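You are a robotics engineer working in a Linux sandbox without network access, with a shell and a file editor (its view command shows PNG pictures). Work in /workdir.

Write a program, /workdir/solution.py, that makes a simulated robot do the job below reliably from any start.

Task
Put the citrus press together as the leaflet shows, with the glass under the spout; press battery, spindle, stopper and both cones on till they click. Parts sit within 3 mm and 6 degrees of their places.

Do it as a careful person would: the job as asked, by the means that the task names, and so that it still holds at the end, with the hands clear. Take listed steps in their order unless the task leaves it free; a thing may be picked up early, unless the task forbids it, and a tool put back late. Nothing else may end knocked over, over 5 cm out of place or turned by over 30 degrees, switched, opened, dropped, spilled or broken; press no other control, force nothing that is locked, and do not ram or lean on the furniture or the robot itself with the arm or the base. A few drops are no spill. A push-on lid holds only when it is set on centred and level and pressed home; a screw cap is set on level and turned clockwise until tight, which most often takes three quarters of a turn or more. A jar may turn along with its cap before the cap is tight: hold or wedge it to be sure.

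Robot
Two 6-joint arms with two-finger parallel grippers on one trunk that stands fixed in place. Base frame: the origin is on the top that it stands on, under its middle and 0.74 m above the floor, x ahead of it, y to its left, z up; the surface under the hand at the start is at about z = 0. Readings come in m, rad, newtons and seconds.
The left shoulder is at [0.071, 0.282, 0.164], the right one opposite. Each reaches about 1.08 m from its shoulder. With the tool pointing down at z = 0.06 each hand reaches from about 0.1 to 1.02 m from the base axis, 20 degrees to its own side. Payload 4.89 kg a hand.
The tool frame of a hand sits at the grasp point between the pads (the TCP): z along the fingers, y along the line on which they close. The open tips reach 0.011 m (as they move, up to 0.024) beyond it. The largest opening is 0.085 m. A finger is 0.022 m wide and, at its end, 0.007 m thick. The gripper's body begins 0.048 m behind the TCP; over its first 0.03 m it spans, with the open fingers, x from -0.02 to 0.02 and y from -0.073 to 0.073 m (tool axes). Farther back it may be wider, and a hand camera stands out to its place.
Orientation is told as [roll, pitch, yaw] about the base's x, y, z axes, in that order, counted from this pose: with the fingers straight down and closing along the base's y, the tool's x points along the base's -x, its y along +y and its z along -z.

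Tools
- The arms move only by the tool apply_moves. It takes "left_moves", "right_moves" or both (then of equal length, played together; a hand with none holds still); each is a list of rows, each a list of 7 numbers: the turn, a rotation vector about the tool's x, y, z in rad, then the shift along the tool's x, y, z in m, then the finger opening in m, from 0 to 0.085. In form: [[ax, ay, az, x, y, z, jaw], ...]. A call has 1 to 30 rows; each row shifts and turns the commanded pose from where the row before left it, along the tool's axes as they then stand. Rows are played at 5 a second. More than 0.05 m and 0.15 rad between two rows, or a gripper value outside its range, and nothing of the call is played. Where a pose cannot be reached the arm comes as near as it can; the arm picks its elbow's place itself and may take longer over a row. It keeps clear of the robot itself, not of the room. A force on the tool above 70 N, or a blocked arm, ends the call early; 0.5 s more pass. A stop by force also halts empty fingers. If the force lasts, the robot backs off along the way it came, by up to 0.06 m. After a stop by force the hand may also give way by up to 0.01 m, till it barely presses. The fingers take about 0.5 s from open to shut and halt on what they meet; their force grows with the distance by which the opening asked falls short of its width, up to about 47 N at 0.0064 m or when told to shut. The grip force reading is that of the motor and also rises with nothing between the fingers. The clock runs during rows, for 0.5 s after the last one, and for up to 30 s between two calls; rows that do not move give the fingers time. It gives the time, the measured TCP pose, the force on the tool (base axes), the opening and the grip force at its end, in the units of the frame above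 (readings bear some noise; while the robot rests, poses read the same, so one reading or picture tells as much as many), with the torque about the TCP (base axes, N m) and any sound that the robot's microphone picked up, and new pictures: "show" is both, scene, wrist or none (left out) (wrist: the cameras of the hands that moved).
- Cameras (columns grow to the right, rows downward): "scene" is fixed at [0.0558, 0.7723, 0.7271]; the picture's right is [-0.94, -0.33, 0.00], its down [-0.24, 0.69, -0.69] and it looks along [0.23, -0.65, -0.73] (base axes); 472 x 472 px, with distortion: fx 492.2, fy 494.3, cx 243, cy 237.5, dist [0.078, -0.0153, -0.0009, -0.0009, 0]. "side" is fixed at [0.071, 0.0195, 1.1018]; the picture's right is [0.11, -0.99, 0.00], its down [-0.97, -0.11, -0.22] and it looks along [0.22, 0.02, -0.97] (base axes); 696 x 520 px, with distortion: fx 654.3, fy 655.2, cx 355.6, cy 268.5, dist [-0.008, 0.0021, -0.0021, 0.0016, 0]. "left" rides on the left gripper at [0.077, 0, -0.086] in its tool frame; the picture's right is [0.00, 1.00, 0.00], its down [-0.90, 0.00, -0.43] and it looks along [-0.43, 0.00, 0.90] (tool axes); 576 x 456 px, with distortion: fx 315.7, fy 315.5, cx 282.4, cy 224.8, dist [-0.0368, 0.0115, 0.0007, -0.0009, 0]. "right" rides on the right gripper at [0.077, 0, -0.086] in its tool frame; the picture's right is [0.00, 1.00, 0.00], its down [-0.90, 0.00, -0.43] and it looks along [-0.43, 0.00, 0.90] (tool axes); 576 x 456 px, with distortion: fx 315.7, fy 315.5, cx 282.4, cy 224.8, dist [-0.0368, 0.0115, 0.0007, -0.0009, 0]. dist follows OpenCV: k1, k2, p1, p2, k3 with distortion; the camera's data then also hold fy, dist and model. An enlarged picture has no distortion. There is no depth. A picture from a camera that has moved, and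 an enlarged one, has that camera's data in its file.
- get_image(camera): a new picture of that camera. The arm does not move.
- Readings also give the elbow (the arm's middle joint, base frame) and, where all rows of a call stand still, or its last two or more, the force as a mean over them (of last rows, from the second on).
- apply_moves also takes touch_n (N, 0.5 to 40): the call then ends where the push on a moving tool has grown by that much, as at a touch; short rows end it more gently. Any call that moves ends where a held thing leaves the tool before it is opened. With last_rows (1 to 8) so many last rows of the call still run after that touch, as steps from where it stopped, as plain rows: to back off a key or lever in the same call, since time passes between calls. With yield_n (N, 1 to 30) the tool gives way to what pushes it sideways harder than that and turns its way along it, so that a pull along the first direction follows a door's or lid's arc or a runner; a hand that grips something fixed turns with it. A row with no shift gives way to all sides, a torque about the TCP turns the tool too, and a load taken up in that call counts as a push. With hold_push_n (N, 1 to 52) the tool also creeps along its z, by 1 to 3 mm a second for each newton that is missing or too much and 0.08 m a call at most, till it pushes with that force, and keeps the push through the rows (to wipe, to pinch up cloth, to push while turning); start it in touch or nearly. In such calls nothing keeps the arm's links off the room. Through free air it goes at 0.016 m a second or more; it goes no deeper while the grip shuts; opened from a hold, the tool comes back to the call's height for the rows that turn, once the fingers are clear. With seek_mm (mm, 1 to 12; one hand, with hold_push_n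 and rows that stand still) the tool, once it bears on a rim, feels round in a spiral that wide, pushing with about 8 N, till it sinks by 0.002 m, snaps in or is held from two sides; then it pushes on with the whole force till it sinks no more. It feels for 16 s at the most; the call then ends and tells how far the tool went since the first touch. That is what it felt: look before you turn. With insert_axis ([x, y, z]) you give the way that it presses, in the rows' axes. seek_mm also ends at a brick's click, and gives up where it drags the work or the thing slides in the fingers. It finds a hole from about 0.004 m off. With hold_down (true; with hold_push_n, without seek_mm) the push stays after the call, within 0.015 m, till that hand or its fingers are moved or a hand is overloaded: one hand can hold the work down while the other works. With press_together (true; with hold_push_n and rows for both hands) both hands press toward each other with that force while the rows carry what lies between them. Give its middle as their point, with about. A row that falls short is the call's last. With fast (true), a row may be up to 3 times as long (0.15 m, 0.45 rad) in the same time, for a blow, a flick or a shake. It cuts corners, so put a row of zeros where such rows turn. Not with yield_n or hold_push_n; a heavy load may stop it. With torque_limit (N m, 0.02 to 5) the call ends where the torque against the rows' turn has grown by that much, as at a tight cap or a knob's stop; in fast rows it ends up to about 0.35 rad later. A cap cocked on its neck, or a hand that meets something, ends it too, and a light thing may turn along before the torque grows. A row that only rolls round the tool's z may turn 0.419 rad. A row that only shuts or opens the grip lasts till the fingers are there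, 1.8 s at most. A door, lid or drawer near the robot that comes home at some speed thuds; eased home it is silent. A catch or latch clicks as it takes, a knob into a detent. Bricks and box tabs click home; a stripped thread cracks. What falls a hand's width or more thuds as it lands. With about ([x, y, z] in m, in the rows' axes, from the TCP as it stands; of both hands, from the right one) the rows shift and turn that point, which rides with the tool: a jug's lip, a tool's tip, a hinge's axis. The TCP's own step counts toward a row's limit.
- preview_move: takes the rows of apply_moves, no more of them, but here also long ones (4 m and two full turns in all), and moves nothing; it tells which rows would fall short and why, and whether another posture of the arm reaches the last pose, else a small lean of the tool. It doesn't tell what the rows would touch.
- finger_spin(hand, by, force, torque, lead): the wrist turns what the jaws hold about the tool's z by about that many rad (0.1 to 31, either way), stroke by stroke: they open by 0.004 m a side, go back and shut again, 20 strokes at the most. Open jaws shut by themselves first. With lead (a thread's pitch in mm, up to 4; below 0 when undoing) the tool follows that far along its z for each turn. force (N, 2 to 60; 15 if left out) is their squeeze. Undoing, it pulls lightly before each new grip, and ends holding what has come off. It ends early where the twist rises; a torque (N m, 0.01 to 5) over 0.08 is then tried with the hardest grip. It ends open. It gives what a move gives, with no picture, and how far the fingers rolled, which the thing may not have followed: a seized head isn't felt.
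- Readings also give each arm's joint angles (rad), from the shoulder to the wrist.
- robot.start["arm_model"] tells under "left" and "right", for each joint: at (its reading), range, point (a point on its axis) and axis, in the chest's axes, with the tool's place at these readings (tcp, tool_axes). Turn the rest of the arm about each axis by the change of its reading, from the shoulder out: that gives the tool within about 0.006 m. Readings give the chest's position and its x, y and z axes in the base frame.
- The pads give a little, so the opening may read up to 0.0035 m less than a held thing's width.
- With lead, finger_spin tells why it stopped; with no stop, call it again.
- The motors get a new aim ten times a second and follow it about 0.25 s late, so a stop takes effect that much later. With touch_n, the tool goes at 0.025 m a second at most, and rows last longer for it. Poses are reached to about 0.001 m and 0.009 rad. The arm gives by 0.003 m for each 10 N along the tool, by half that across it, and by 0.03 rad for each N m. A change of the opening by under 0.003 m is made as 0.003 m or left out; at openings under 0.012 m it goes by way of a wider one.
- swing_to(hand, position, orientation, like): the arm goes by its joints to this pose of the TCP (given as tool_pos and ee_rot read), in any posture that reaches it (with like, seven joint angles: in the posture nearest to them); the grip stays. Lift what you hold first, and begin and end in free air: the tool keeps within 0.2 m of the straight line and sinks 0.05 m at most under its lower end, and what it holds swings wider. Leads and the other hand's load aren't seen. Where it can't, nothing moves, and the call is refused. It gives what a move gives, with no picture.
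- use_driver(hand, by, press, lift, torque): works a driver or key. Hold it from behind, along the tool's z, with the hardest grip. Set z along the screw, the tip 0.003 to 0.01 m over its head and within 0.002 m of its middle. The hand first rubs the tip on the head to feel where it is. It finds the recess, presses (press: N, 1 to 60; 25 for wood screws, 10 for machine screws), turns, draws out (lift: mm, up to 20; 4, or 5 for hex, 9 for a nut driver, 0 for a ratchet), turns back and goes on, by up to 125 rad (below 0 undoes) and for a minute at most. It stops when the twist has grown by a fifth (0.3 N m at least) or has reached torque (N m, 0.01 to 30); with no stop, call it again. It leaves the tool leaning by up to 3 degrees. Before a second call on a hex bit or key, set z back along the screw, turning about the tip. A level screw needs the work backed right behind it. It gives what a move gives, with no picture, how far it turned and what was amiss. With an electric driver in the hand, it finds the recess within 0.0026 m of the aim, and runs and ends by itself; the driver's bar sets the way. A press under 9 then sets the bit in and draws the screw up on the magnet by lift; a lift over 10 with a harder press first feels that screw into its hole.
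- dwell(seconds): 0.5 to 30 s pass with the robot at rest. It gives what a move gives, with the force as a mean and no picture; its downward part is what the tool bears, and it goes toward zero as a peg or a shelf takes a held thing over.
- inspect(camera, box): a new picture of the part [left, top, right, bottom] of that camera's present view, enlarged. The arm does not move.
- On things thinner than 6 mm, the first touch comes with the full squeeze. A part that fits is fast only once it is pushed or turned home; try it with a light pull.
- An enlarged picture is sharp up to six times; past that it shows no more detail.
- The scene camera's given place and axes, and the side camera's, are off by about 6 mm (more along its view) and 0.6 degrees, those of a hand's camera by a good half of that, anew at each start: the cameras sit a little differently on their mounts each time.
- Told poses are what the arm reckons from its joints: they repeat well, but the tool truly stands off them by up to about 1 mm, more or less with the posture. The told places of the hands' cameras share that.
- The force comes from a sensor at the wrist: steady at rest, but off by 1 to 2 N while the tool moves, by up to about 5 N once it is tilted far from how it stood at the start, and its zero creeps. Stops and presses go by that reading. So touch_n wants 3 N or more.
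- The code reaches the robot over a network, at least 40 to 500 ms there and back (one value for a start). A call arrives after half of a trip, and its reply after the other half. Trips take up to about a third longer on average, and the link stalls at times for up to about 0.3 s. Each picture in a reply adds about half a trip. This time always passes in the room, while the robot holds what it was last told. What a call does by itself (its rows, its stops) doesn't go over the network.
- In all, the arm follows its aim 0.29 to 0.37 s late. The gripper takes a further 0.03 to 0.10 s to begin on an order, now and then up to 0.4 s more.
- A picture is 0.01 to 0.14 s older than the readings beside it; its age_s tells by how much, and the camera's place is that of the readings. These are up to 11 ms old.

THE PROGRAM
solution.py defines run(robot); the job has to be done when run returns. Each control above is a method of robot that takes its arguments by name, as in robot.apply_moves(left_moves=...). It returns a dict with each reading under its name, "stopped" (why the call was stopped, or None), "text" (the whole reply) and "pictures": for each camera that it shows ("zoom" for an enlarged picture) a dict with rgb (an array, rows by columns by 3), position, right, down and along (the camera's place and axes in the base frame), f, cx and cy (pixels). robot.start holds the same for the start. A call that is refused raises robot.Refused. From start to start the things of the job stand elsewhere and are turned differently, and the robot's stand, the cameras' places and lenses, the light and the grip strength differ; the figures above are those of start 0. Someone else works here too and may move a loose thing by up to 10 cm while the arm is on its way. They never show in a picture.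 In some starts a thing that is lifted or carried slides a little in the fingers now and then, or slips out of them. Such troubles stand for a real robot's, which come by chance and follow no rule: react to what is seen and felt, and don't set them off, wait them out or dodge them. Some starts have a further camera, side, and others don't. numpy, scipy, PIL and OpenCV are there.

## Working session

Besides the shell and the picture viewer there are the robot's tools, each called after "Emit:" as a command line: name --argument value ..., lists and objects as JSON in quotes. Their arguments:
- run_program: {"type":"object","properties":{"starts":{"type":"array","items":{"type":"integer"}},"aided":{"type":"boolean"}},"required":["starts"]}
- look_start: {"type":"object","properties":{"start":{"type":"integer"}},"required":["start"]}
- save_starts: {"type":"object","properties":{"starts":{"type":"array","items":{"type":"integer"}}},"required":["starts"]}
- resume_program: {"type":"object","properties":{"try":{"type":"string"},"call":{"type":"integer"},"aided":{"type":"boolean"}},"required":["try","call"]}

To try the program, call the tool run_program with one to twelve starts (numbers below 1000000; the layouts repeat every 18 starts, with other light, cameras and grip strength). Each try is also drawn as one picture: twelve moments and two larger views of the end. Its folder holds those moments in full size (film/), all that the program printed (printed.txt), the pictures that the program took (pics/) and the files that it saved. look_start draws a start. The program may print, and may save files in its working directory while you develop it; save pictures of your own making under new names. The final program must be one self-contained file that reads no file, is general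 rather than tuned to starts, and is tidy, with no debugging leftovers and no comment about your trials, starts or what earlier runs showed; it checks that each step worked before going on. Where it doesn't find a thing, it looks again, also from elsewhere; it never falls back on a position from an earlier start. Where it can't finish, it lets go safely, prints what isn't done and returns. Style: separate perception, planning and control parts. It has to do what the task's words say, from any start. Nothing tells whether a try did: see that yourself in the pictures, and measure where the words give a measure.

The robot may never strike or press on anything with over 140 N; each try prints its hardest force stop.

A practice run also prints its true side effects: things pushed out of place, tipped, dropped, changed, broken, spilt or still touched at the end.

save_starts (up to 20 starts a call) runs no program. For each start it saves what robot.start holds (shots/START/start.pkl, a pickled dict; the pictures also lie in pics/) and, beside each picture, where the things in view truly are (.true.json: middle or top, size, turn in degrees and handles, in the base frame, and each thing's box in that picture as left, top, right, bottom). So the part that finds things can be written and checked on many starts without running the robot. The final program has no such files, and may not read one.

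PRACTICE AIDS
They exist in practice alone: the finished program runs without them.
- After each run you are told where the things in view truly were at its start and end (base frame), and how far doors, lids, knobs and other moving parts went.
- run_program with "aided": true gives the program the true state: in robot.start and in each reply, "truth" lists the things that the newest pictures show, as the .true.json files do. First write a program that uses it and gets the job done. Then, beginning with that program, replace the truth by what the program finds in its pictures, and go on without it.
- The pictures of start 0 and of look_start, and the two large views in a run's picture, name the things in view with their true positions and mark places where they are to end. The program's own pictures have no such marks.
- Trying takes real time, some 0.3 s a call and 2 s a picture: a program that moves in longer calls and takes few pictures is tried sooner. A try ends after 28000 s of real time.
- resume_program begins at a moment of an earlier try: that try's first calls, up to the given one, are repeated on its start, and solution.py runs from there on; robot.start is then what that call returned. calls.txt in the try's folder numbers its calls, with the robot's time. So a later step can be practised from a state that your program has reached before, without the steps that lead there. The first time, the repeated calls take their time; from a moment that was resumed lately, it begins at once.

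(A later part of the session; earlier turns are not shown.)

Emit:
run_program --starts '[84,85,86,87,88,89]'

```text
start 84: the program ran to its end; ended at 869 s after 419 calls; force stops 0; side effects: none; picture: runs/031_start84/film.png
truly, at the start (base frame, m): citrus press base middle [0.322, 0.004, 0.053], turned 15.0 degrees; drip dish middle [0.243, -0.271, 0.015], turned -90.0 degrees; juice glass middle [0.442, -0.341, 0.044], turned 95.0 degrees; seal ring middle [0.207, 0.288, 0.01], turned 104.0 degrees; juice collector middle [0.38, 0.254, 0.025], turned 179.0 degrees; pulp sieve middle [0.37, 0.423, 0.022], turned -59.0 degrees; dust cover middle [0.396, -0.193, 0.039], turned -87.0 degrees; battery middle [0.343, -0.361, 0.018], turned -139.0 degrees; drive spindle middle [0.213, 0.184, 0.014], turned -163.0 degrees; spout stopper middle [0.225, 0.13, 0.012], turned 13.0 degrees; small cone middle [0.262, -0.188, 0.027], turned -87.0 degrees; large cone middle [0.365, -0.296, 0.032], turned -87.0 degrees; citrus press leaflet middle [0.611, 0.116, 0.133], turned -94.0 degrees; citrus press parts board middle [0.339, 0.31, 0.011], turned -91.0 degrees; citrus press parts board middle [0.339, -0.282, 0.004], turned -87.0 degrees
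truly, at the end (base frame, m): citrus press base middle [0.322, 0.004, 0.053], turned 15.0 degrees; drip dish middle [0.398, 0.026, 0.019], turned -90.0 degrees; juice glass middle [0.398, 0.025, 0.051], turned 153.0 degrees; seal ring middle [0.302, -0.001, 0.105], turned 83.0 degrees; juice collector middle [0.318, 0.003, 0.117], turned 15.0 degrees; pulp sieve middle [0.302, -0.002, 0.134], turned -120.0 degrees; dust cover middle [0.302, -0.002, 0.168], turned -63.0 degrees; battery middle [0.229, -0.022, 0.047], turned -164.0 degrees; drive spindle middle [0.302, -0.001, 0.119], turned -62.0 degrees; spout stopper middle [0.379, 0.02, 0.115], turned 36.0 degrees; small cone middle [0.302, -0.001, 0.145], turned -64.0 degrees; large cone middle [0.302, -0.001, 0.153], turned -34.0 degrees
battery: the fingers don't get to it
The press is put together.

start 85: the program ran to its end; ended at 1193 s after 589 calls; force stops 0; side effects: none; picture: runs/031_start85/film.png
truly, at the start (base frame, m): citrus press base middle [0.239, -0.085, 0.053], turned -107.0 degrees; drip dish middle [0.299, -0.488, 0.015], turned -111.0 degrees; juice glass middle [0.392, -0.419, 0.044], turned 168.0 degrees; seal ring middle [0.161, 0.253, 0.011], turned 6.0 degrees; juice collector middle [0.335, 0.161, 0.025], turned -179.0 degrees; pulp sieve middle [0.318, 0.32, 0.022], turned -16.0 degrees; dust cover middle [0.339, -0.297, 0.039], turned -90.0 degrees; battery middle [0.191, -0.463, 0.018], turned -148.0 degrees; drive spindle middle [0.22, 0.174, 0.016], turned 169.0 degrees; spout stopper middle [0.128, 0.298, 0.012], turned 102.0 degrees; small cone middle [0.225, -0.305, 0.027], turned 105.0 degrees; large cone middle [0.301, -0.398, 0.032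], turned -90.0 degrees; citrus press leaflet middle [0.571, -0.106, 0.133], turned -88.0 degrees; citrus press parts board middle [0.293, 0.215, 0.011], turned -89.0 degrees; citrus press parts board middle [0.276, -0.383, 0.004], turned -90.0 degrees
truly, at the end (base frame, m): citrus press base middle [0.239, -0.085, 0.053], turned -107.0 degrees; drip dish middle [0.216, -0.159, 0.019], turned -171.0 degrees; juice glass middle [0.215, -0.161, 0.051], turned -124.0 degrees; seal ring middle [0.245, -0.064, 0.105], turned -22.0 degrees; juice collector middle [0.24, -0.081, 0.117], turned -106.0 degrees; pulp sieve middle [0.245, -0.064, 0.134], turned -84.0 degrees; dust cover middle [0.245, -0.065, 0.168], turned -50.0 degrees; battery middle [0.267, 0.008, 0.047], turned 73.0 degrees; drive spindle middle [0.245, -0.065, 0.119], turned -28.0 degrees; spout stopper middle [0.222, -0.142, 0.115], turned -135.0 degrees; large cone middle [0.245, -0.065, 0.153], turned -83.0 degrees
battery: stopped in row 3 (right hand): the held thing left the tool; the commanded pose is now the
battery: stopped in row 19 (right hand): the held thing left the tool; the commanded pose is now th
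seal ring: it has slid in the fingers
seal ring: there is no way on with this grasp
seal ring: it has slid in the fingers
seal ring: there is no way on with this grasp
seal ring: it has slid in the fingers
seal ring: there is no way on with this grasp
The press is put together.

start 86: the program ran to its end; ended at 834 s after 411 calls; force stops 0; side effects: none; picture: runs/031_start86/film.png
truly, at the start (base frame, m): citrus press base middle [0.327, -0.117, 0.053], turned -178.0 degrees; drip dish middle [0.217, -0.404, 0.015], turned 89.0 degrees; juice glass middle [0.295, -0.479, 0.044], turned 83.0 degrees; seal ring middle [0.219, 0.238, 0.013], turned 27.0 degrees; juice collector middle [0.38, 0.129, 0.025], turned -178.0 degrees; pulp sieve middle [0.378, 0.297, 0.022], turned -88.0 degrees; dust cover middle [0.402, -0.291, 0.039], turned -90.0 degrees; battery middle [0.295, -0.289, 0.018], turned 58.0 degrees; drive spindle middle [0.223, 0.115, 0.016], turned -77.0 degrees; spout stopper middle [0.42, 0.029, 0.012], turned -83.0 degrees; small cone middle [0.209, -0.272, 0.025], turned -63.0 degrees; large cone middle [0.365, -0.392, 0.032], turned -90.0 degrees; citrus press leaflet middle [0.613, -0.004, 0.133], turned -91.0 degrees; citrus press parts board middle [0.336, 0.211, 0.011], turned -88.0 degrees; citrus press parts board middle [0.34, -0.377, 0.004], turned -90.0 degrees
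truly, at the end (base frame, m): citrus press base middle [0.327, -0.117, 0.053], turned -178.0 degrees; drip dish middle [0.249, -0.12, 0.019], turned -108.0 degrees; juice glass middle [0.248, -0.12, 0.051], turned 143.0 degrees; seal ring middle [0.348, -0.117, 0.105], turned 9.0 degrees; juice collector middle [0.332, -0.117, 0.117], turned -180.0 degrees; pulp sieve middle [0.348, -0.117, 0.134], turned -129.0 degrees; dust cover middle [0.348, -0.118, 0.168], turned -61.0 degrees; battery middle [0.425, -0.114, 0.047], turned 2.0 degrees; drive spindle middle [0.348, -0.117, 0.119], turned -43.0 degrees; spout stopper middle [0.268, -0.118, 0.115], turned -91.0 degrees; small cone middle [0.348, -0.117, 0.145], turned -80.0 degrees; large cone middle [0.348, -0.117, 0.153], turned -43.0 degrees
battery: stopped in row 3 (right hand): the held thing left the tool; the commanded pose is now the
battery: it has slid in the fingers
The press is put together.

start 87: the program ran to its end; ended at 1002 s after 494 calls; force stops 0; side effects: none; picture: runs/031_start87/film.png
truly, at the start (base frame, m): citrus press base middle [0.309, -0.087, 0.053], turned 94.0 degrees; drip dish middle [0.218, -0.386, 0.015], turned -59.0 degrees; juice glass middle [0.435, -0.485, 0.044], turned 142.0 degrees; seal ring middle [0.212, 0.157, 0.012], turned -112.0 degrees; juice collector middle [0.382, 0.152, 0.025], turned 180.0 degrees; pulp sieve middle [0.344, 0.289, 0.022], turned 92.0 degrees; dust cover middle [0.392, -0.295, 0.039], turned -87.0 degrees; battery middle [0.326, -0.486, 0.018], turned -99.0 degrees; drive spindle middle [0.307, 0.042, 0.008], turned -73.0 degrees; spout stopper middle [0.428, 0.308, 0.02], turned -17.0 degrees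; small cone middle [0.214, -0.289, 0.027], turned 66.0 degrees; large cone middle [0.361, -0.398, 0.032], turned -87.0 degrees; citrus press leaflet middle [0.603, -0.041, 0.133], turned -87.0 degrees; citrus press parts board middle [0.34, 0.207, 0.011], turned -90.0 degrees; citrus press parts board middle [0.335, -0.385, 0.004], turned -87.0 degrees
truly, at the end (base frame, m): citrus press base middle [0.309, -0.088, 0.053], turned 94.0 degrees; drip dish middle [0.303, -0.01, 0.019], turned 66.0 degrees; juice glass middle [0.295, -0.003, 0.048], turned -133.0 degrees; seal ring middle [0.31, -0.109, 0.105], turned -139.0 degrees; juice collector middle [0.308, -0.092, 0.117], turned 95.0 degrees; pulp sieve middle [0.309, -0.109, 0.134], turned 51.0 degrees; dust cover middle [0.309, -0.109, 0.168], turned -48.0 degrees; battery middle [0.316, -0.184, 0.047], turned -86.0 degrees; drive spindle middle [0.31, -0.109, 0.119], turned -151.0 degrees; spout stopper middle [0.303, -0.029, 0.115], turned -155.0 degrees; small cone middle [0.31, -0.109, 0.145], turned -175.0 degrees; large cone middle [0.31, -0.109, 0.153], turned -41.0 degrees
battery: it isn't where it was
battery: stopped in row 18 (left hand): the held thing left the tool; the commanded pose is now the
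drip dish: stopped in row 3 (left hand): the held thing left the tool; the commanded pose is now the 
spindle: stopped in row 22 (left hand): the held thing left the tool; the commanded pose is now the
collector: it sits askew
The press is put together.

start 88: the program ran to its end; ended at 238 s after 146 calls; force stops 0; side effects: none; picture: runs/031_start88/film.png
truly, at the start (base frame, m): citrus press base middle [0.321, -0.064, 0.053], turned 173.0 degrees; drip dish middle [0.239, -0.425, 0.015], turned -35.0 degrees; juice glass middle [0.455, -0.463, 0.044], turned -7.0 degrees; seal ring middle [0.251, 0.312, 0.013], turned 11.0 degrees; juice collector middle [0.379, 0.151, 0.025], turned -178.0 degrees; pulp sieve middle [0.43, 0.291, 0.022], turned -178.0 degrees; dust cover middle [0.404, -0.281, 0.039], turned -92.0 degrees; battery middle [0.343, -0.452, 0.018], turned -125.0 degrees; drive spindle middle [0.35, 0.07, 0.016], turned 146.0 degrees; spout stopper middle [0.236, 0.13, 0.02], turned -117.0 degrees; small cone middle [0.299, -0.237, 0.027], turned 133.0 degrees; large cone middle [0.364, -0.381, 0.032], turned -92.0 degrees; citrus press leaflet middle [0.593, -0.117, 0.133], turned -90.0 degrees; citrus press parts board middle [0.336, 0.205, 0.011], turned -88.0 degrees; citrus press parts board middle [0.339, -0.365, 0.004], turned -92.0 degrees
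truly, at the end (base frame, m): citrus press base middle [0.321, -0.064, 0.053], turned 173.0 degrees; drip dish middle [0.239, -0.425, 0.015], turned -35.0 degrees; juice glass middle [0.455, -0.463, 0.044], turned -7.0 degrees; seal ring middle [0.251, 0.312, 0.013], turned 11.0 degrees; juice collector middle [0.379, 0.151, 0.025], turned -178.0 degrees; pulp sieve middle [0.43, 0.291, 0.022], turned -178.0 degrees; dust cover middle [0.404, -0.281, 0.039], turned -92.0 degrees; battery middle [0.269, -0.33, 0.04], turned 45.0 degrees; drive spindle middle [0.35, 0.07, 0.016], turned 146.0 degrees; spout stopper middle [0.236, 0.13, 0.02], turned -117.0 degrees; small cone middle [0.299, -0.237, 0.027], turned 133.0 degrees; large cone middle [0.319, -0.346, 0.032], turned -92.0 degrees
battery: it has slid in the fingers
battery: it met something on its way in
battery: it met something on its way in
battery: it met something on its way in
battery: it met something on its way in
battery: it met something on its way in
battery: it met something on its way in
battery: it met something on its way in
battery: it met something on its way in
battery: it met something on its way in
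Not put on: battery, drip dish, glass, spindle, seal ring, collector, stopper, sieve, small cone, large cone, dust cover

start 89: the program ran to its end; ended at 848 s after 425 calls; force stops 0; side effects: none; picture: runs/031_start89/film.png
truly, at the start (base frame, m): citrus press base middle [0.318, 0.02, 0.053], turned -86.0 degrees; drip dish middle [0.211, -0.311, 0.015], turned 3.0 degrees; juice glass middle [0.423, -0.373, 0.044], turned -143.0 degrees; seal ring middle [0.258, 0.262, 0.013], turned -90.0 degrees; juice collector middle [0.382, 0.252, 0.025], turned 180.0 degrees; pulp sieve middle [0.399, 0.41, 0.022], turned -86.0 degrees; dust cover middle [0.39, -0.189, 0.039], turned -89.0 degrees; battery middle [0.346, -0.384, 0.018], turned -116.0 degrees; drive spindle middle [0.295, 0.354, 0.016], turned -99.0 degrees; spout stopper middle [0.452, 0.153, 0.012], turned -38.0 degrees; small cone middle [0.233, -0.169, 0.027], turned -116.0 degrees; large cone middle [0.355, -0.291, 0.032], turned -89.0 degrees; citrus press leaflet middle [0.603, 0.048, 0.133], turned -88.0 degrees; citrus press parts board middle [0.33, -0.277, 0.004], turned -89.0 degrees; citrus press parts board middle [0.34, 0.307, 0.011], turned -90.0 degrees
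truly, at the end (base frame, m): citrus press base middle [0.318, 0.02, 0.053], turned -86.0 degrees; drip dish middle [0.324, -0.058, 0.019], turned -128.0 degrees; juice glass middle [0.323, -0.059, 0.051], turned -70.0 degrees; seal ring middle [0.317, 0.041, 0.105], turned -114.0 degrees; juice collector middle [0.318, 0.024, 0.117], turned -85.0 degrees; pulp sieve middle [0.317, 0.041, 0.134], turned -140.0 degrees; dust cover middle [0.316, 0.041, 0.168], turned -56.0 degrees; battery middle [0.311, 0.117, 0.047], turned 94.0 degrees; drive spindle middle [0.317, 0.041, 0.119], turned -46.0 degrees; spout stopper middle [0.323, -0.039, 0.115], turned -53.0 degrees; small cone middle [0.317, 0.041, 0.145], turned -80.0 degrees; large cone middle [0.317, 0.041, 0.153], turned -26.0 degrees
drip dish: stopped in row 3 (left hand): the held thing left the tool; the commanded pose is now the 
small cone: it has been moved
small cone: it isn't where it was
The press is put together.
```

```bash
cd /workdir && cat runs/031_start88/log.txt | cut -c1-200 | head -90
```

```text
   4     7 ===== battery
   4     7 @
   9    11 pads 0.94 d[-0.7  1.1 -0. ] r[ 0.1  0.  -0. ]
  24    33 align 0.67 d[ 0.6 -1.5 -0. ] r[-0.2  0.  -0. ]
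  30    41 pads 0.86 d[ 4.5 -1.3 -2.9] r[ 0.   0.1 -0. ]
  45    63 align 0.75 d[-4.1  0.9  3.3] r[-0.1 -0.3 -0.1]
  45    63 base 0.59 [341.5 -67.1   1. ] tilt 0.0 yaw 173.1
  45    63 small cone 0.69 [ 298.3 -236.9    8.5] tilt 0.0 yaw 0.0
  45    63 large cone 0.72 [ 363.2 -380.     7.9] tilt 0.0 yaw -0.0
  45    63 battery 0.56 [ 318.4 -472.7   17.5] tilt 90.0 yaw 42.0
  45    63 seal ring 0.62 [251.3 310.7   8.2] tilt 0.0 yaw 0.0
  45    63 stopper 0.79 [235.5 129.5   8.3] tilt 0.0 yaw -0.0
  45    63 collector 0.69 [394.9 150.6   8.9] tilt 0.0 yaw -178.5
  45    63 sieve 0.66 [429.4 290.2   7.8] tilt 0.0 yaw 0.0
  45    63 drip dish 0.60 [ 238.4 -424.4    7.4] tilt 0.0 yaw -0.0
  45    63 dust cover 0.69 [ 403.7 -280.8    8.9] tilt 0.0 yaw 0.0
  45    63 spindle 0.46 [374.5  51.8  20. ] tilt 96.0 yaw -53.2
  45    63 glass 0.45 [ 455.3 -462.3    8. ] tilt 0.0 yaw -0.0
  45    63 @
  51   104 settled 0.55 [ 318.8 -472.6   18.5] tilt 90.0 yaw 41.3
  51   104 close look 0.54 [ 318.8 -472.6   18.5] tilt 90.0 yaw 41.3 d[0.4 0.1 0.9] r[-0. -0. -0.]
  51   104 plan right 7.2 w40 open 45 tilt 20/70 rest [ 270. -330.    8.] tilt 0.0 yaw 45.0
  54   114 pre-grasp 0.52 d[-0.3 -0.4 -0.4] r[-0.   0.   0.1]
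  58   121 @
  61   128 in hand 0.48 71 d[-0.5  0.1  0.1] r[ 0.1 -0.1 -0.3]
  63   132 down at [-0.43  0.18 -0.67] force [-2.8  2.3 -1.3]
  65   134 @
  71   146 settled 0.56 [ 269.5 -329.9    8.3] tilt 0.0 yaw -134.8
  71   146 close look 0.53 [ 269.5 -329.9    8.3] tilt 0.0 yaw -134.8 d[ 0.1 -0.1  1. ] r[ 0.1 -0.   0.6]
  71   146 plan right 0.6 w40 open 55 tilt 10/10 seat
  74   153 pre-grasp 0.65 d[ 0.3  0.1 -0.1] r[ 0.   0.  -0.2]
  78   160 @
  81   163 in hand 0.89 65 d[-0.  -0.2  0.4] r[ 0.  -0.1 -0.2]
  81   163 base 0.68 89 d[ 0.5 -0.1 -0.9] r[ 0.  0. -0.]
  84   167 in hand 0.51 68 d[-15.8   1.5  -8.9] r[ -0.5 -19.1  -0.5]
  84   167 base 0.67 159 d[0.1 0.1 0.2] r[ 0.  0. -0.]
  86   170 SETBACK it has slid in the fingers
  86   170 @
  86   170 new plan right 1.7 w40 open 55 tilt 10/29 seat
  89   172 in hand 0.29 68 d[-0.8 -0.3 -0.2] r[ 0.1 -0.7  0.4]
  89   172 base 0.63 171 d[-0.2  0.5  0.1] r[0.  0.  0.3]
  92   177 SETBACK it met something on its way in
  92   177 @
  92   177 new plan right 3.4 w40 open 55 tilt 10/30 seat
  95   179 in hand 0.32 71 d[-2.3 -0.2 -3.1] r[ 0.4 -3.8 -0. ]
  95   179 base 0.63 178 d[ 0.1 -0.1 -0.1] r[ 0.   0.  -0.1]
  98   183 SETBACK it met something on its way in
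  98   183 @
  98   183 new plan right 5.5 w40 open 55 tilt 10/34 seat
 101   185 in hand 0.31 70 d[ 0.3  0.  -0.3] r[-0.1  0.  -0. ]
 101   185 base 0.68 174 d[-0.2 -0.1 -0.2] r[ 0.  0. -0.]
 104   189 SETBACK it met something on its way in
 104   189 @
 104   189 new plan right 6.9 w40 open 55 tilt 10/34 seat
 107   191 in hand 0.50 36 d[-0. -0. -0.] r[ 0.  0. -0.]
 107   191 base 0.69 189 d[0.3 0.1 0.1] r[0.  0.  0.2]
 110   195 SETBACK it met something on its way in
 110   195 @
 110   195 new plan right 8.4 w40 open 55 tilt 10/34 seat
 113   197 in hand 0.49 36 d[-0.1 -0.   0. ] r[ 0.  -0.1 -0. ]
 113   197 base 0.70 174 d[-0.1 -0.3  0.2] r[0. 0. 0.]
 116   201 SETBACK it met something on its way in
 116   201 @
 116   201 new plan right 9.9 w40 open 55 tilt 10/34 seat
 119   203 in hand 0.50 36 d[0. 0. 0.] r[-0. -0.  0.]
 119   203 base 0.71 174 d[ 0.1  0.1 -0.2] r[0. 0. 0.]
 122   208 SETBACK it met something on its way in
 122   208 @
 122   208 new plan right 11.4 w40 open 55 tilt 10/34 seat
 125   210 in hand 0.50 36 d[0. 0. 0.] r[-0.  0.  0.]
 125   210 base 0.68 175 d[-0.1  0.1  0.1] r[ 0.  0. -0.]
 128   214 SETBACK it met something on its way in
 128   214 @
 128   214 new plan right 12.9 w40 open 55 tilt 10/34 seat
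 131   216 in hand 0.49 36 d[ 0. -0.  0.] r[-0.  0.  0.]
 131   216 base 0.67 172 d[ 0.   0.1 -0. ] r[ 0.  0. -0.]
 134   220 SETBACK it met something on its way in
 134   220 @
 134   220 new plan right 14.4 w40 open 55 tilt 10/34 seat
 137   222 in hand 0.32 71 d[ 0.  -0.1 -0.1] r[ 0.1  0.  -0. ]
 137   222 base 0.71 174 d[-0.2  0.1  0.1] r[ 0.   0.  -0.1]
 140   226 SETBACK it met something on its way in
 143   233 down at [-1.05  0.09 -0.37] force [-0.3  1.4  0.6]
 146   238 real time 366.90
```

View /workdir/runs/031_start88/film.png

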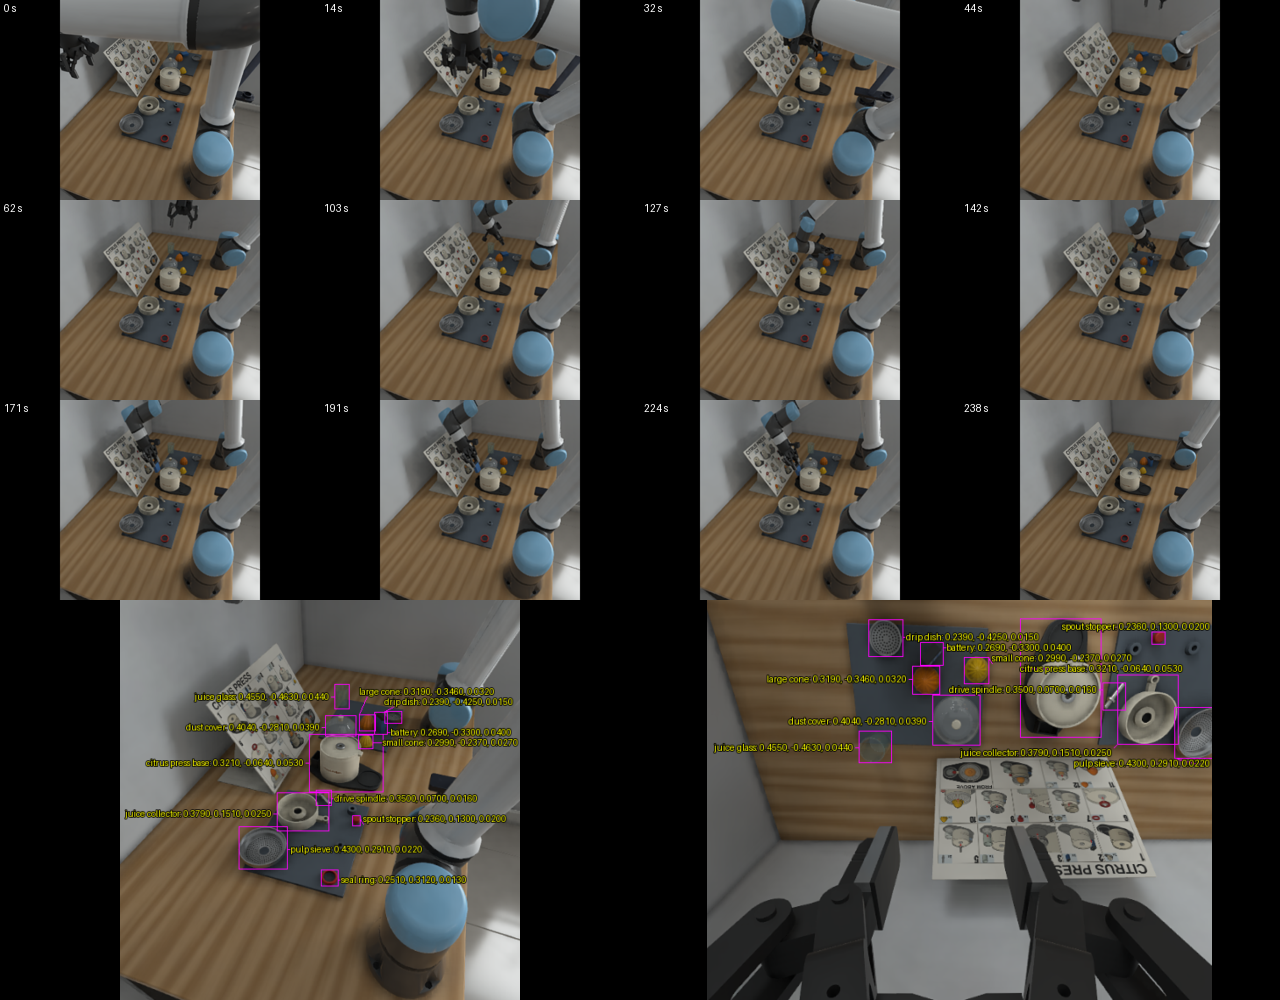

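```bash
cd /workdir && ls runs/031_start88/*.jpg | xargs -n1 basename | tr '\n' ' '; echo; awk '$1>=78 && $1<=111' runs/031_start88/trace.txt | cut -c1-210; cat dev/vm.py
```

```text
v001_51_battery_look.jpg v002_51_battery_look.jpg v003_54_battery_pre.jpg v004_61_battery_held.jpg v005_71_battery_look.jpg v006_71_battery_look.jpg v007_74_battery_pre.jpg v008_81_battery_hover.jpg v009_84_battery_hover.jpg v010_89_battery_hover.jpg v011_95_battery_hover.jpg v012_101_battery_hover.jpg v013_107_battery_hover.jpg v014_113_battery_hover.jpg v015_119_battery_hover.jpg v016_125_battery_hover.jpg v017_131_battery_hover.jpg v018_137_battery_hover.jpg 
78 right 3 {} jaw 30.0 open 40.0 grip 42 pos [ 277.1 -323.4  137.2] err [ 0.49 -0.34 -0.04] F [-0.4  0.8 -1.3] 
79 right 7 {} jaw 30.0 open 40.0 grip 42 pos [442.8 -79.5 153.7] err [-0.17 -0.1  -1.07] F [-0.6  1.4 -0.9] 
80 right 2 {} jaw 30.0 open 40.0 grip 42 pos [442.5 -79.7 154.2] err [-0.47 -0.3  -0.57] F [-0.8  1.2 -0.8] 
82 right 9 {'touch_n': 6.0} jaw 30.0 open 40.0 grip 42 pos [424.  -76.9 116.6] err [ 0.98  0.23 -0.04] F [-0.5  0.4 -0.3] 
83 right 2 {} jaw 30.0 open 40.0 grip 42 pos [424.  -76.8 116.6] err [ 0.98  0.33 -0.04] F [-0.9  0.7 -0.5] 
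85 right 1 {} jaw 30.0 open 40.0 grip 42 pos [423.5 -76.8 124.7] err [-0.5   0.   -0.07] F [-0.2  0.3 -1.6] 
86 right 3 {} jaw 30.0 open 40.0 grip 42 pos [441.8 -79.2 155. ] err [-1.17  0.2   0.23] F [-1.1  0.5 -1.3] 
87 right 3 {} jaw 30.0 open 40.0 grip 42 pos [445.7 -80.6 150.1] err [-0.35  0.19  0.4 ] F [-0.3  1.5 -1.7] 
88 right 2 {} jaw 30.0 open 40.0 grip 42 pos [445.5 -80.6 150. ] err [-0.55  0.19  0.3 ] F [-0.2  1.9 -1.5] 
90 right 9 {'touch_n': 6.0} jaw 30.0 open 40.0 grip 41 pos [434.2 -79.2 127.6] err [ 9.15 -1.9  14.69] F [ 1.   1.4 -2.2] {'stopped': 'stopped in row 8 (right hand): touch'}
91 right 1 {} jaw 30.0 open 40.0 grip 42 pos [434.1 -79.  128.5] err [-0.1  0.2  0.9] F [ 4.   1.  -2.4] 
92 right 2 {} jaw 30.0 open 40.0 grip 42 pos [445.3 -80.3 149.6] err [-0.75  0.49 -0.1 ] F [-0.7  2.  -1.6] 
93 right 1 {} jaw 30.0 open 40.0 grip 42 pos [444.9 -79.3 149.9] err [-1.01  0.45 -0.01] F [-0.6  1.3 -2.2] 
94 right 2 {} jaw 30.0 open 40.0 grip 42 pos [444.9 -79.3 150.4] err [-1.01  0.45  0.49] F [-0.2  1.7 -2. ] 
96 right 9 {'touch_n': 6.0} jaw 30.0 open 40.0 grip 42 pos [436.8 -78.8 130.7] err [11.41 -1.07 19.6 ] F [ 1.6  0.9 -2.5] {'stopped': 'stopped in row 7 (right hand): touch'}
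97 right 1 {} jaw 30.0 open 40.0 grip 41 pos [436.8 -78.9 131.4] err [ 0.  -0.1  0.7] F [ 3.5 -0.5 -2.9] 
98 right 2 {} jaw 30.0 open 40.0 grip 42 pos [445.2 -78.8 150.4] err [-0.71  0.95  0.49] F [-1.1  1.1 -1.7] 
99 right 1 {} jaw 30.0 open 40.0 grip 42 pos [445.9 -80.1 148.4] err [-0.34  0.14  0.3 ] F [ 0.1  1.4 -1.4] 
100 right 2 {} jaw 30.0 open 40.0 grip 42 pos [445.5 -79.6 148.9] err [-0.74  0.64  0.8 ] F [-0.3  1.2 -1.9] 
102 right 9 {'touch_n': 6.0} jaw 30.0 open 40.0 grip 42 pos [438.4 -79.9 134.8] err [13.2  -2.04 24.26] F [ 1.   1.5 -2.4] {'stopped': 'stopped in row 5 (right hand): touch'}
103 right 1 {} jaw 30.0 open 40.0 grip 42 pos [438.5 -79.9 134.9] err [0.1 0.  0.1] F [ 0.9  1.5 -2.2] 
104 right 2 {} jaw 30.0 open 40.0 grip 42 pos [446.  -79.8 148.3] err [-0.24  0.44  0.2 ] F [-0.5  1.1 -1.8] 
105 right 1 {} jaw 30.0 open 40.0 grip 42 pos [445.8 -79.7 147.8] err [-0.25  0.68  0.26] F [-0.5  1.6 -2.2] 
106 right 2 {} jaw 30.0 open 40.0 grip 42 pos [446.  -79.8 147.5] err [-0.05  0.58 -0.04] F [-0.8  1.5 -2.2] 
108 right 9 {'touch_n': 6.0} jaw 30.0 open 40.0 grip 42 pos [437.7 -78.7 131.5] err [12.15 -1.16 20.87] F [ 2.   1.1 -1.5] {'stopped': 'stopped in row 6 (right hand): touch'}
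109 right 1 {} jaw 30.0 open 40.0 grip 42 pos [437.9 -79.1 131.5] err [ 0.2 -0.4  0. ] F [ 3.4  1.1 -2. ] 
110 right 2 {} jaw 30.0 open 40.0 grip 42 pos [445.6 -80.4 148. ] err [-0.45 -0.02  0.46] F [ 0.   1.3 -1.9] 
111 right 1 {} jaw 30.0 open 40.0 grip 42 pos [445.5 -80.3 148. ] err [-0.91 -0.33  0.37] F [ 0.   1.1 -2.1] 
# vm.py RUN first last | RUN n n n ... : montage of debug pictures
import sys,glob,os
from PIL import Image,ImageDraw
import numpy as np
d=glob.glob(f'/workdir/runs/*{sys.argv[1]}*')[-1];fs=sorted(glob.glob(d+'/v*.jpg'));sel=[]
for a in sys.argv[2:]:
    if a.replace("-","").isdigit():
        lo,hi=(a.split('-')*2)[:2];sel+=[f for f in fs if int(lo)<=int(os.path.basename(f)[1:4])<=int(hi)]
    else: sel+=[f for f in fs if a in os.path.basename(f)]
n=len(sel);cols=min(n,2) if n<=4 else 3 if n<=9 else 4 if n<=16 else 5;w=576 if cols<3 else 1500//cols;h=w*456//576
M=Image.new('RGB',(w*cols,h*((n+cols-1)//cols)))
for k,f in enumerate(sel):
    a=np.asarray(Image.open(f))/255.;im=Image.fromarray((255*a**0.8).astype(np.uint8));im.thumbnail((w,h));ImageDraw.Draw(im).text((3,3),os.path.basename(f)[:-4],fill=(255,255,0));M.paste(im,(k%cols*w,k//cols*h))
M.save('/tmp/m.png')
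```

```bash
cd /workdir && python3 dev/vm.py 031_start88 8-13
```

```text
(no output)
```

View /tmp/m.png

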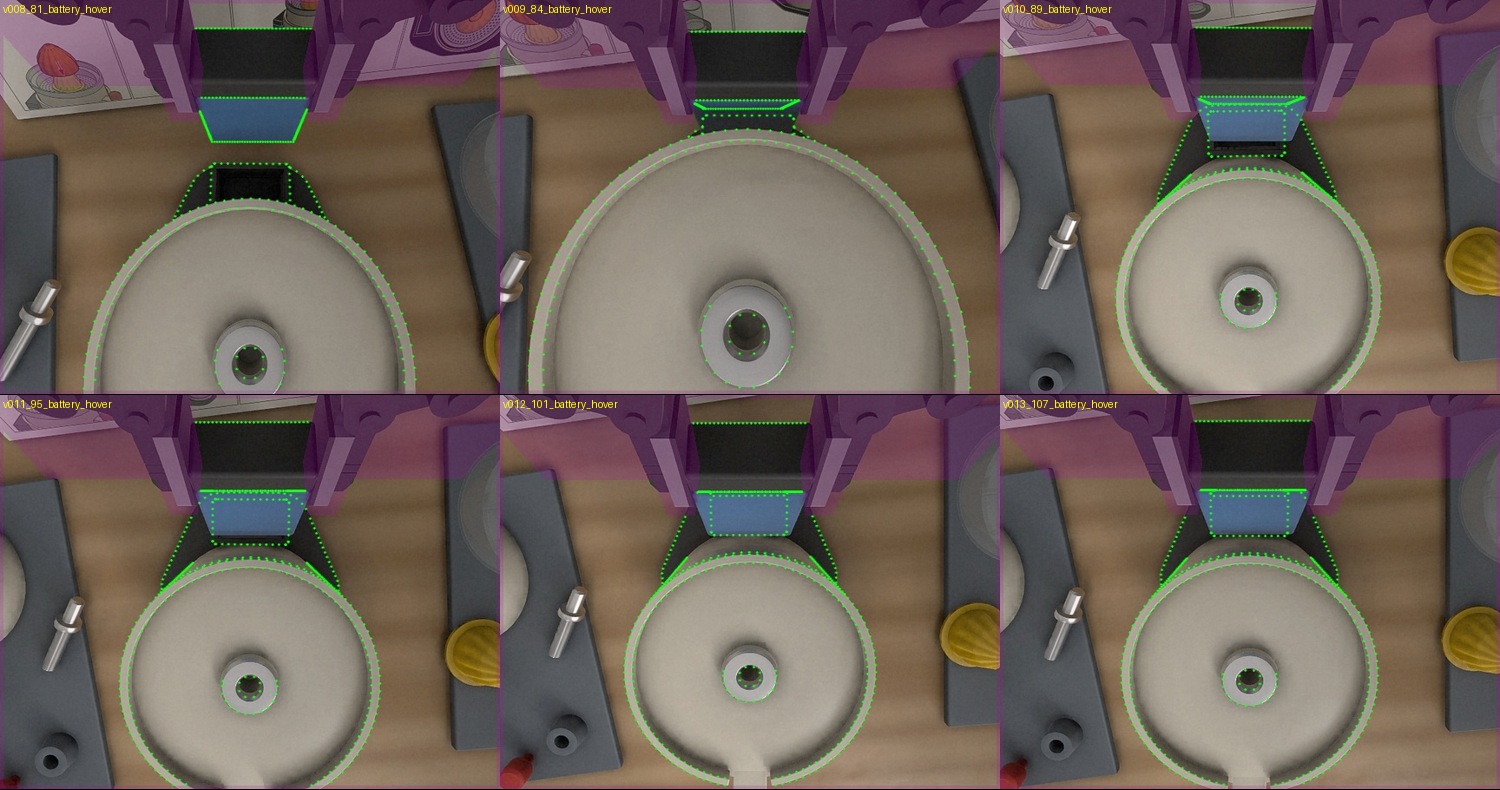

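```bash
cd /workdir && sed -n '/===== drip dish/,/===== spindle/p' runs/031_start87/log.txt | cut -c1-170 | grep -v ' @$'; sed -n '/===== collector/,/===== stopper/p' runs/031_start87/log.txt | cut -c1-170 | grep -v ' @$'; echo ------; sed -n '/===== seal ring/,/===== collector/p' runs/031_start85/log.txt | cut -c1-170 | grep -v ' @$'
```

```text
 138   301 ===== drip dish
 145   317 close look 0.76 [ 217.1 -385.3    8.5] tilt 0.0 yaw 0.0 d[-0.9 -0.2  1.3] r[ 0. -0.  0.]
 145   317 plan left 3.8 w66 open 81 tilt 8/8 seat
 148   322 pre-grasp 0.79 d[-0.   0.1 -0.2] r[ 0. -0.  0.]
 152   330 SETBACK stopped in row 3 (left hand): the held thing left the tool; the commanded pose is now the measured one
 161   344 search 0.88 [ 223.4 -383.9    8.6] tilt 0.0 yaw -0.0
 167   361 close look 0.75 [ 223.6 -384.2    8.5] tilt 0.0 yaw -0.0 d[ 0.2 -0.3 -0.1] r[-0.  0. -0.]
 167   361 plan left 3.7 w66 open 81 tilt 8/8 seat
 170   366 pre-grasp 0.78 d[-0.4 -0.2 -0.1] r[-0.  0. -0.]
 177   378 in hand 0.67 229 d[-0. -0.  0.] r[-0.1  0.3  0. ]
 177   378 base 0.59 66 d[-0.1 -1.2 -0.6] r[0. 0. 0.]
 180   383 in hand 0.70 230 d[-0.3 -0.   0.3] r[-0.  0.  0.]
 180   383 base 0.61 96 d[-0.1 -0.2 -0.1] r[ 0.   0.  -0.1]
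 182   386 touch at [ 0.05 -0.5   0.28] force [-0.7  0.1  0.6]
 190   396 base 0.47 101 d[-0.3  0.7  0.9] r[ 0.  0. -0.]
 190   396 seated 0.73 [99.5  0.2 11.9] tilt 0.5 yaw 0.0
 190   396 ===== glass
 197   416 close look 0.68 [ 435.5 -485.5    9.2] tilt 0.0 yaw 0.0 d[ 0.3 -0.5  0.9] r[-0. -0. -0.]
 197   416 plan right 0.6 w55 open 70 tilt 0/0 seat
 200   425 pre-grasp 0.68 d[-0.2  0.1 -0.2] r[-0. -0.  0.]
 207   437 in hand 0.43 169 d[ 0.1 -0.1  0.5] r[-0.1  0.1  0. ]
 207   437 base 0.52 120 d[ 1.   0.8 -0.6] r[0.  0.  0.3]
 210   441 in hand 0.39 167 d[ 0.3  0.  -0.2] r[-0.   0.2 -0. ]
 210   441 base 0.53 199 d[ 0.1 -0.1  0.1] r[0. 0. 0.]
 212   444 touch at [-0.38  0.18  0.61] force [-1.1 -0.8  0.9]
 220   458 base 0.54 206 d[-0.2 -0.2  0.6] r[ 0.   0.  -0.3]
 220   458 seated 0.59 [100.3   0.6  15.3] tilt 0.2 yaw 0.0
 220   458 ===== spindle
 295   623 ===== collector
 302   641 spout 0.54 0.54 0 0.06
 302   641 close look 0.82 [398.4 152.5   9.3] tilt 0.0 yaw 179.9 d[ 1.3  0.  -0.1] r[ 0.  -0.  -0.1]
 302   641 plan right 0.6 w3 open 20 tilt 0/0 seat
 305   646 pre-grasp 0.82 d[ 0.3 -0.   0. ] r[-0.  -0.   0.1]
 312   658 in hand 0.65 155 d[-0.5 -0.7  1.5] r[ 0.2  0.  -0.6]
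 312   658 base 0.54 156 d[ 1.  -0.2 -0.3] r[0.  0.  0.3]
 315   662 in hand 0.68 156 d[0.  0.  0.1] r[-0.1  0.1 -0.3]
 315   662 base 0.53 290 d[ 0.2  0.1 -0. ] r[0. 0. 0.]
 317   666 touch at [ 0.82 -0.13  3.16] force [-0.5 -0.5  1.5]
 318   673 seek at [ 0.92 -2.93  0.56] False
 326   684 base 0.48 249 d[-0.4  0.4  0.1] r[ 0.   0.  -0.2]
 326   684 spout 0.46 0.46 0 0.12
 326   684 seated 0.75 [ -1.3   0.7 103.3] tilt 3.0 yaw -0.6
 326   684 SETBACK it sits askew
 332   696 spout 0.47 0.47 0 0.15
 332   696 close look 0.81 [ 310.2 -109.7  104. ] tilt 3.1 yaw 90.3 d[ 0.3 -0.2  0.1] r[ 0.1 -0.  -3.4]
 332   696 plan right 0.5 w3 open 20 tilt 8/8 seat
 335   701 pre-grasp 0.78 d[0.1 0.1 0.1] r[-0. -0.  0.]
 342   710 in hand 0.69 156 d[ 0.6 -0.3 -0.2] r[-0.4  0.1 -0.4]
 342   710 base 0.61 138 d[ 0.1 -0.1 -0.1] r[0.  0.  0.2]
 345   715 in hand 0.72 156 d[ 0.1 -0.2 -0.1] r[ 0.1  0.1 -0.1]
 345   715 base 0.60 250 d[-0.  -0.1 -0.1] r[0. 0. 0.]
 347   718 touch at [ 0.09 -0.14  0.58] force [-2.1 -0.8  7.6]
 355   729 base 0.54 250 d[0.1 0.1 0.2] r[ 0.   0.  -0.2]
 355   729 spout 0.43 0.43 0 0.11
 355   729 seated 0.81 [ -0.2   0.3 100.3] tilt 0.0 yaw 0.2
 355   729 ===== stopper
------
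 238   500 ===== seal ring
 247   518 settled 0.68 [162.  252.8   6.9] tilt 19.9 yaw -0.1
 247   518 close look 0.89 [162.  252.8   6.9] tilt 19.9 yaw -0.1 d[-0.1  0.2  0.4] r[0.8 0.3 0.2]
 247   518 plan left 6.9 w7 open 21 tilt 22/42 seat
 250   524 pre-grasp 0.65 d[ 0.2 -0.2 -0. ] r[ 0.   0.  -0.3]
 257   535 in hand 0.63 76 d[-1.5 -0.4 -0.7] r[ 3.2  3.5 -5.5]
 257   535 base 0.80 86 d[-0.3  0.5  0. ] r[0.  0.  0.1]
 259   538 SETBACK it has slid in the fingers
 262   548 down at [-0.19 -0.38  0.75] force [ 0.7 -0.3  0.2]
 264   550 SETBACK there is no way on with this grasp
 274   567 settled 0.66 [162.  254.4   7. ] tilt 19.7 yaw 3.1
 274   567 close look 0.89 [162.  254.4   7. ] tilt 19.7 yaw 3.1 d[ 2.   1.6 -1.8] r[-6.5  3.2 -1.4]
 274   567 plan left 6.9 w7 open 21 tilt 22/42 seat
 278   581 pre-grasp 0.67 d[ 0.1 -0.2 -0.1] r[-0.   0.  -0.1]
 285   592 in hand 0.62 67 d[-1.7 -0.6 -1.2] r[ 4.   6.  -7.4]
 285   592 base 0.79 86 d[-0.1  0.3  0.3] r[ 0.  0. -0.]
 287   594 SETBACK it has slid in the fingers
 290   604 down at [-0.59 -0.46 -0.58] force [0.9 0.3 0.5]
 292   607 SETBACK there is no way on with this grasp
 302   624 settled 0.65 [160.4 255.2   6.6] tilt 18.3 yaw 7.2
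 302   624 close look 0.86 [160.4 255.2   6.6] tilt 18.3 yaw 7.2 d[ 0.4  0.7 -1.7] r[-8.6  6.8 -1.7]
 302   624 plan left 6.9 w7 open 21 tilt 24/42 seat
 306   637 pre-grasp 0.66 d[ 0.3 -0.3 -0.1] r[-0.  -0.  -0.2]
 313   648 in hand 0.48 73 d[-4.4  0.2  3.2] r[  4.6  12.6 -10.7]
 313   648 base 0.79 87 d[ 0.  -0.2 -0.2] r[0. 0. 0.]
 315   650 SETBACK it has slid in the fingers
 318   661 down at [0.65 0.29 0.17] force [0.7 0.7 1. ]
 320   664 SETBACK there is no way on with this grasp
 330   681 settled 0.66 [160.6 257.6   6.5] tilt 18.6 yaw 13.7
 330   681 close look 0.87 [160.6 257.6   6.5] tilt 18.6 yaw 13.7 d[4.6 2.5 1.4] r[-11.6  11.3  -2.3]
 330   681 plan left 6.9 w7 open 21 tilt 23/42 seat
 334   695 pre-grasp 0.66 d[ 0.2 -0.2 -0.1] r[-0.   0.  -0.3]
 341   706 in hand 0.13 111 d[-0.1 -0.6  1.5] r[ 0.4 12.5 -1.1]
 341   706 base 0.78 88 d[-0.2  0.   0.1] r[0.  0.  0.1]
 344   709 in hand 0.08 93 d[-0.4  0.  -0.2] r[-0.2 -0.5  0.2]
 344   709 base 0.73 231 d[ 0.2 -0.1  0. ] r[ 0.  0. -0.]
 346   714 touch at [ 0.31  0.33 -0.57] force [ 1.6  0.8 -0.9]
 352   728 base 0.71 186 d[ 1.3 -0.9  0. ] r[ 0.   0.  -0.3]
 366   753 base 0.78 251 d[-1.1  0.6 -0.3] r[0.  0.  0.1]
 366   753 seated 0.66 [-0.6  0.2 99.4] tilt 0.6 yaw -0.0
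 366   753 ===== collector
```

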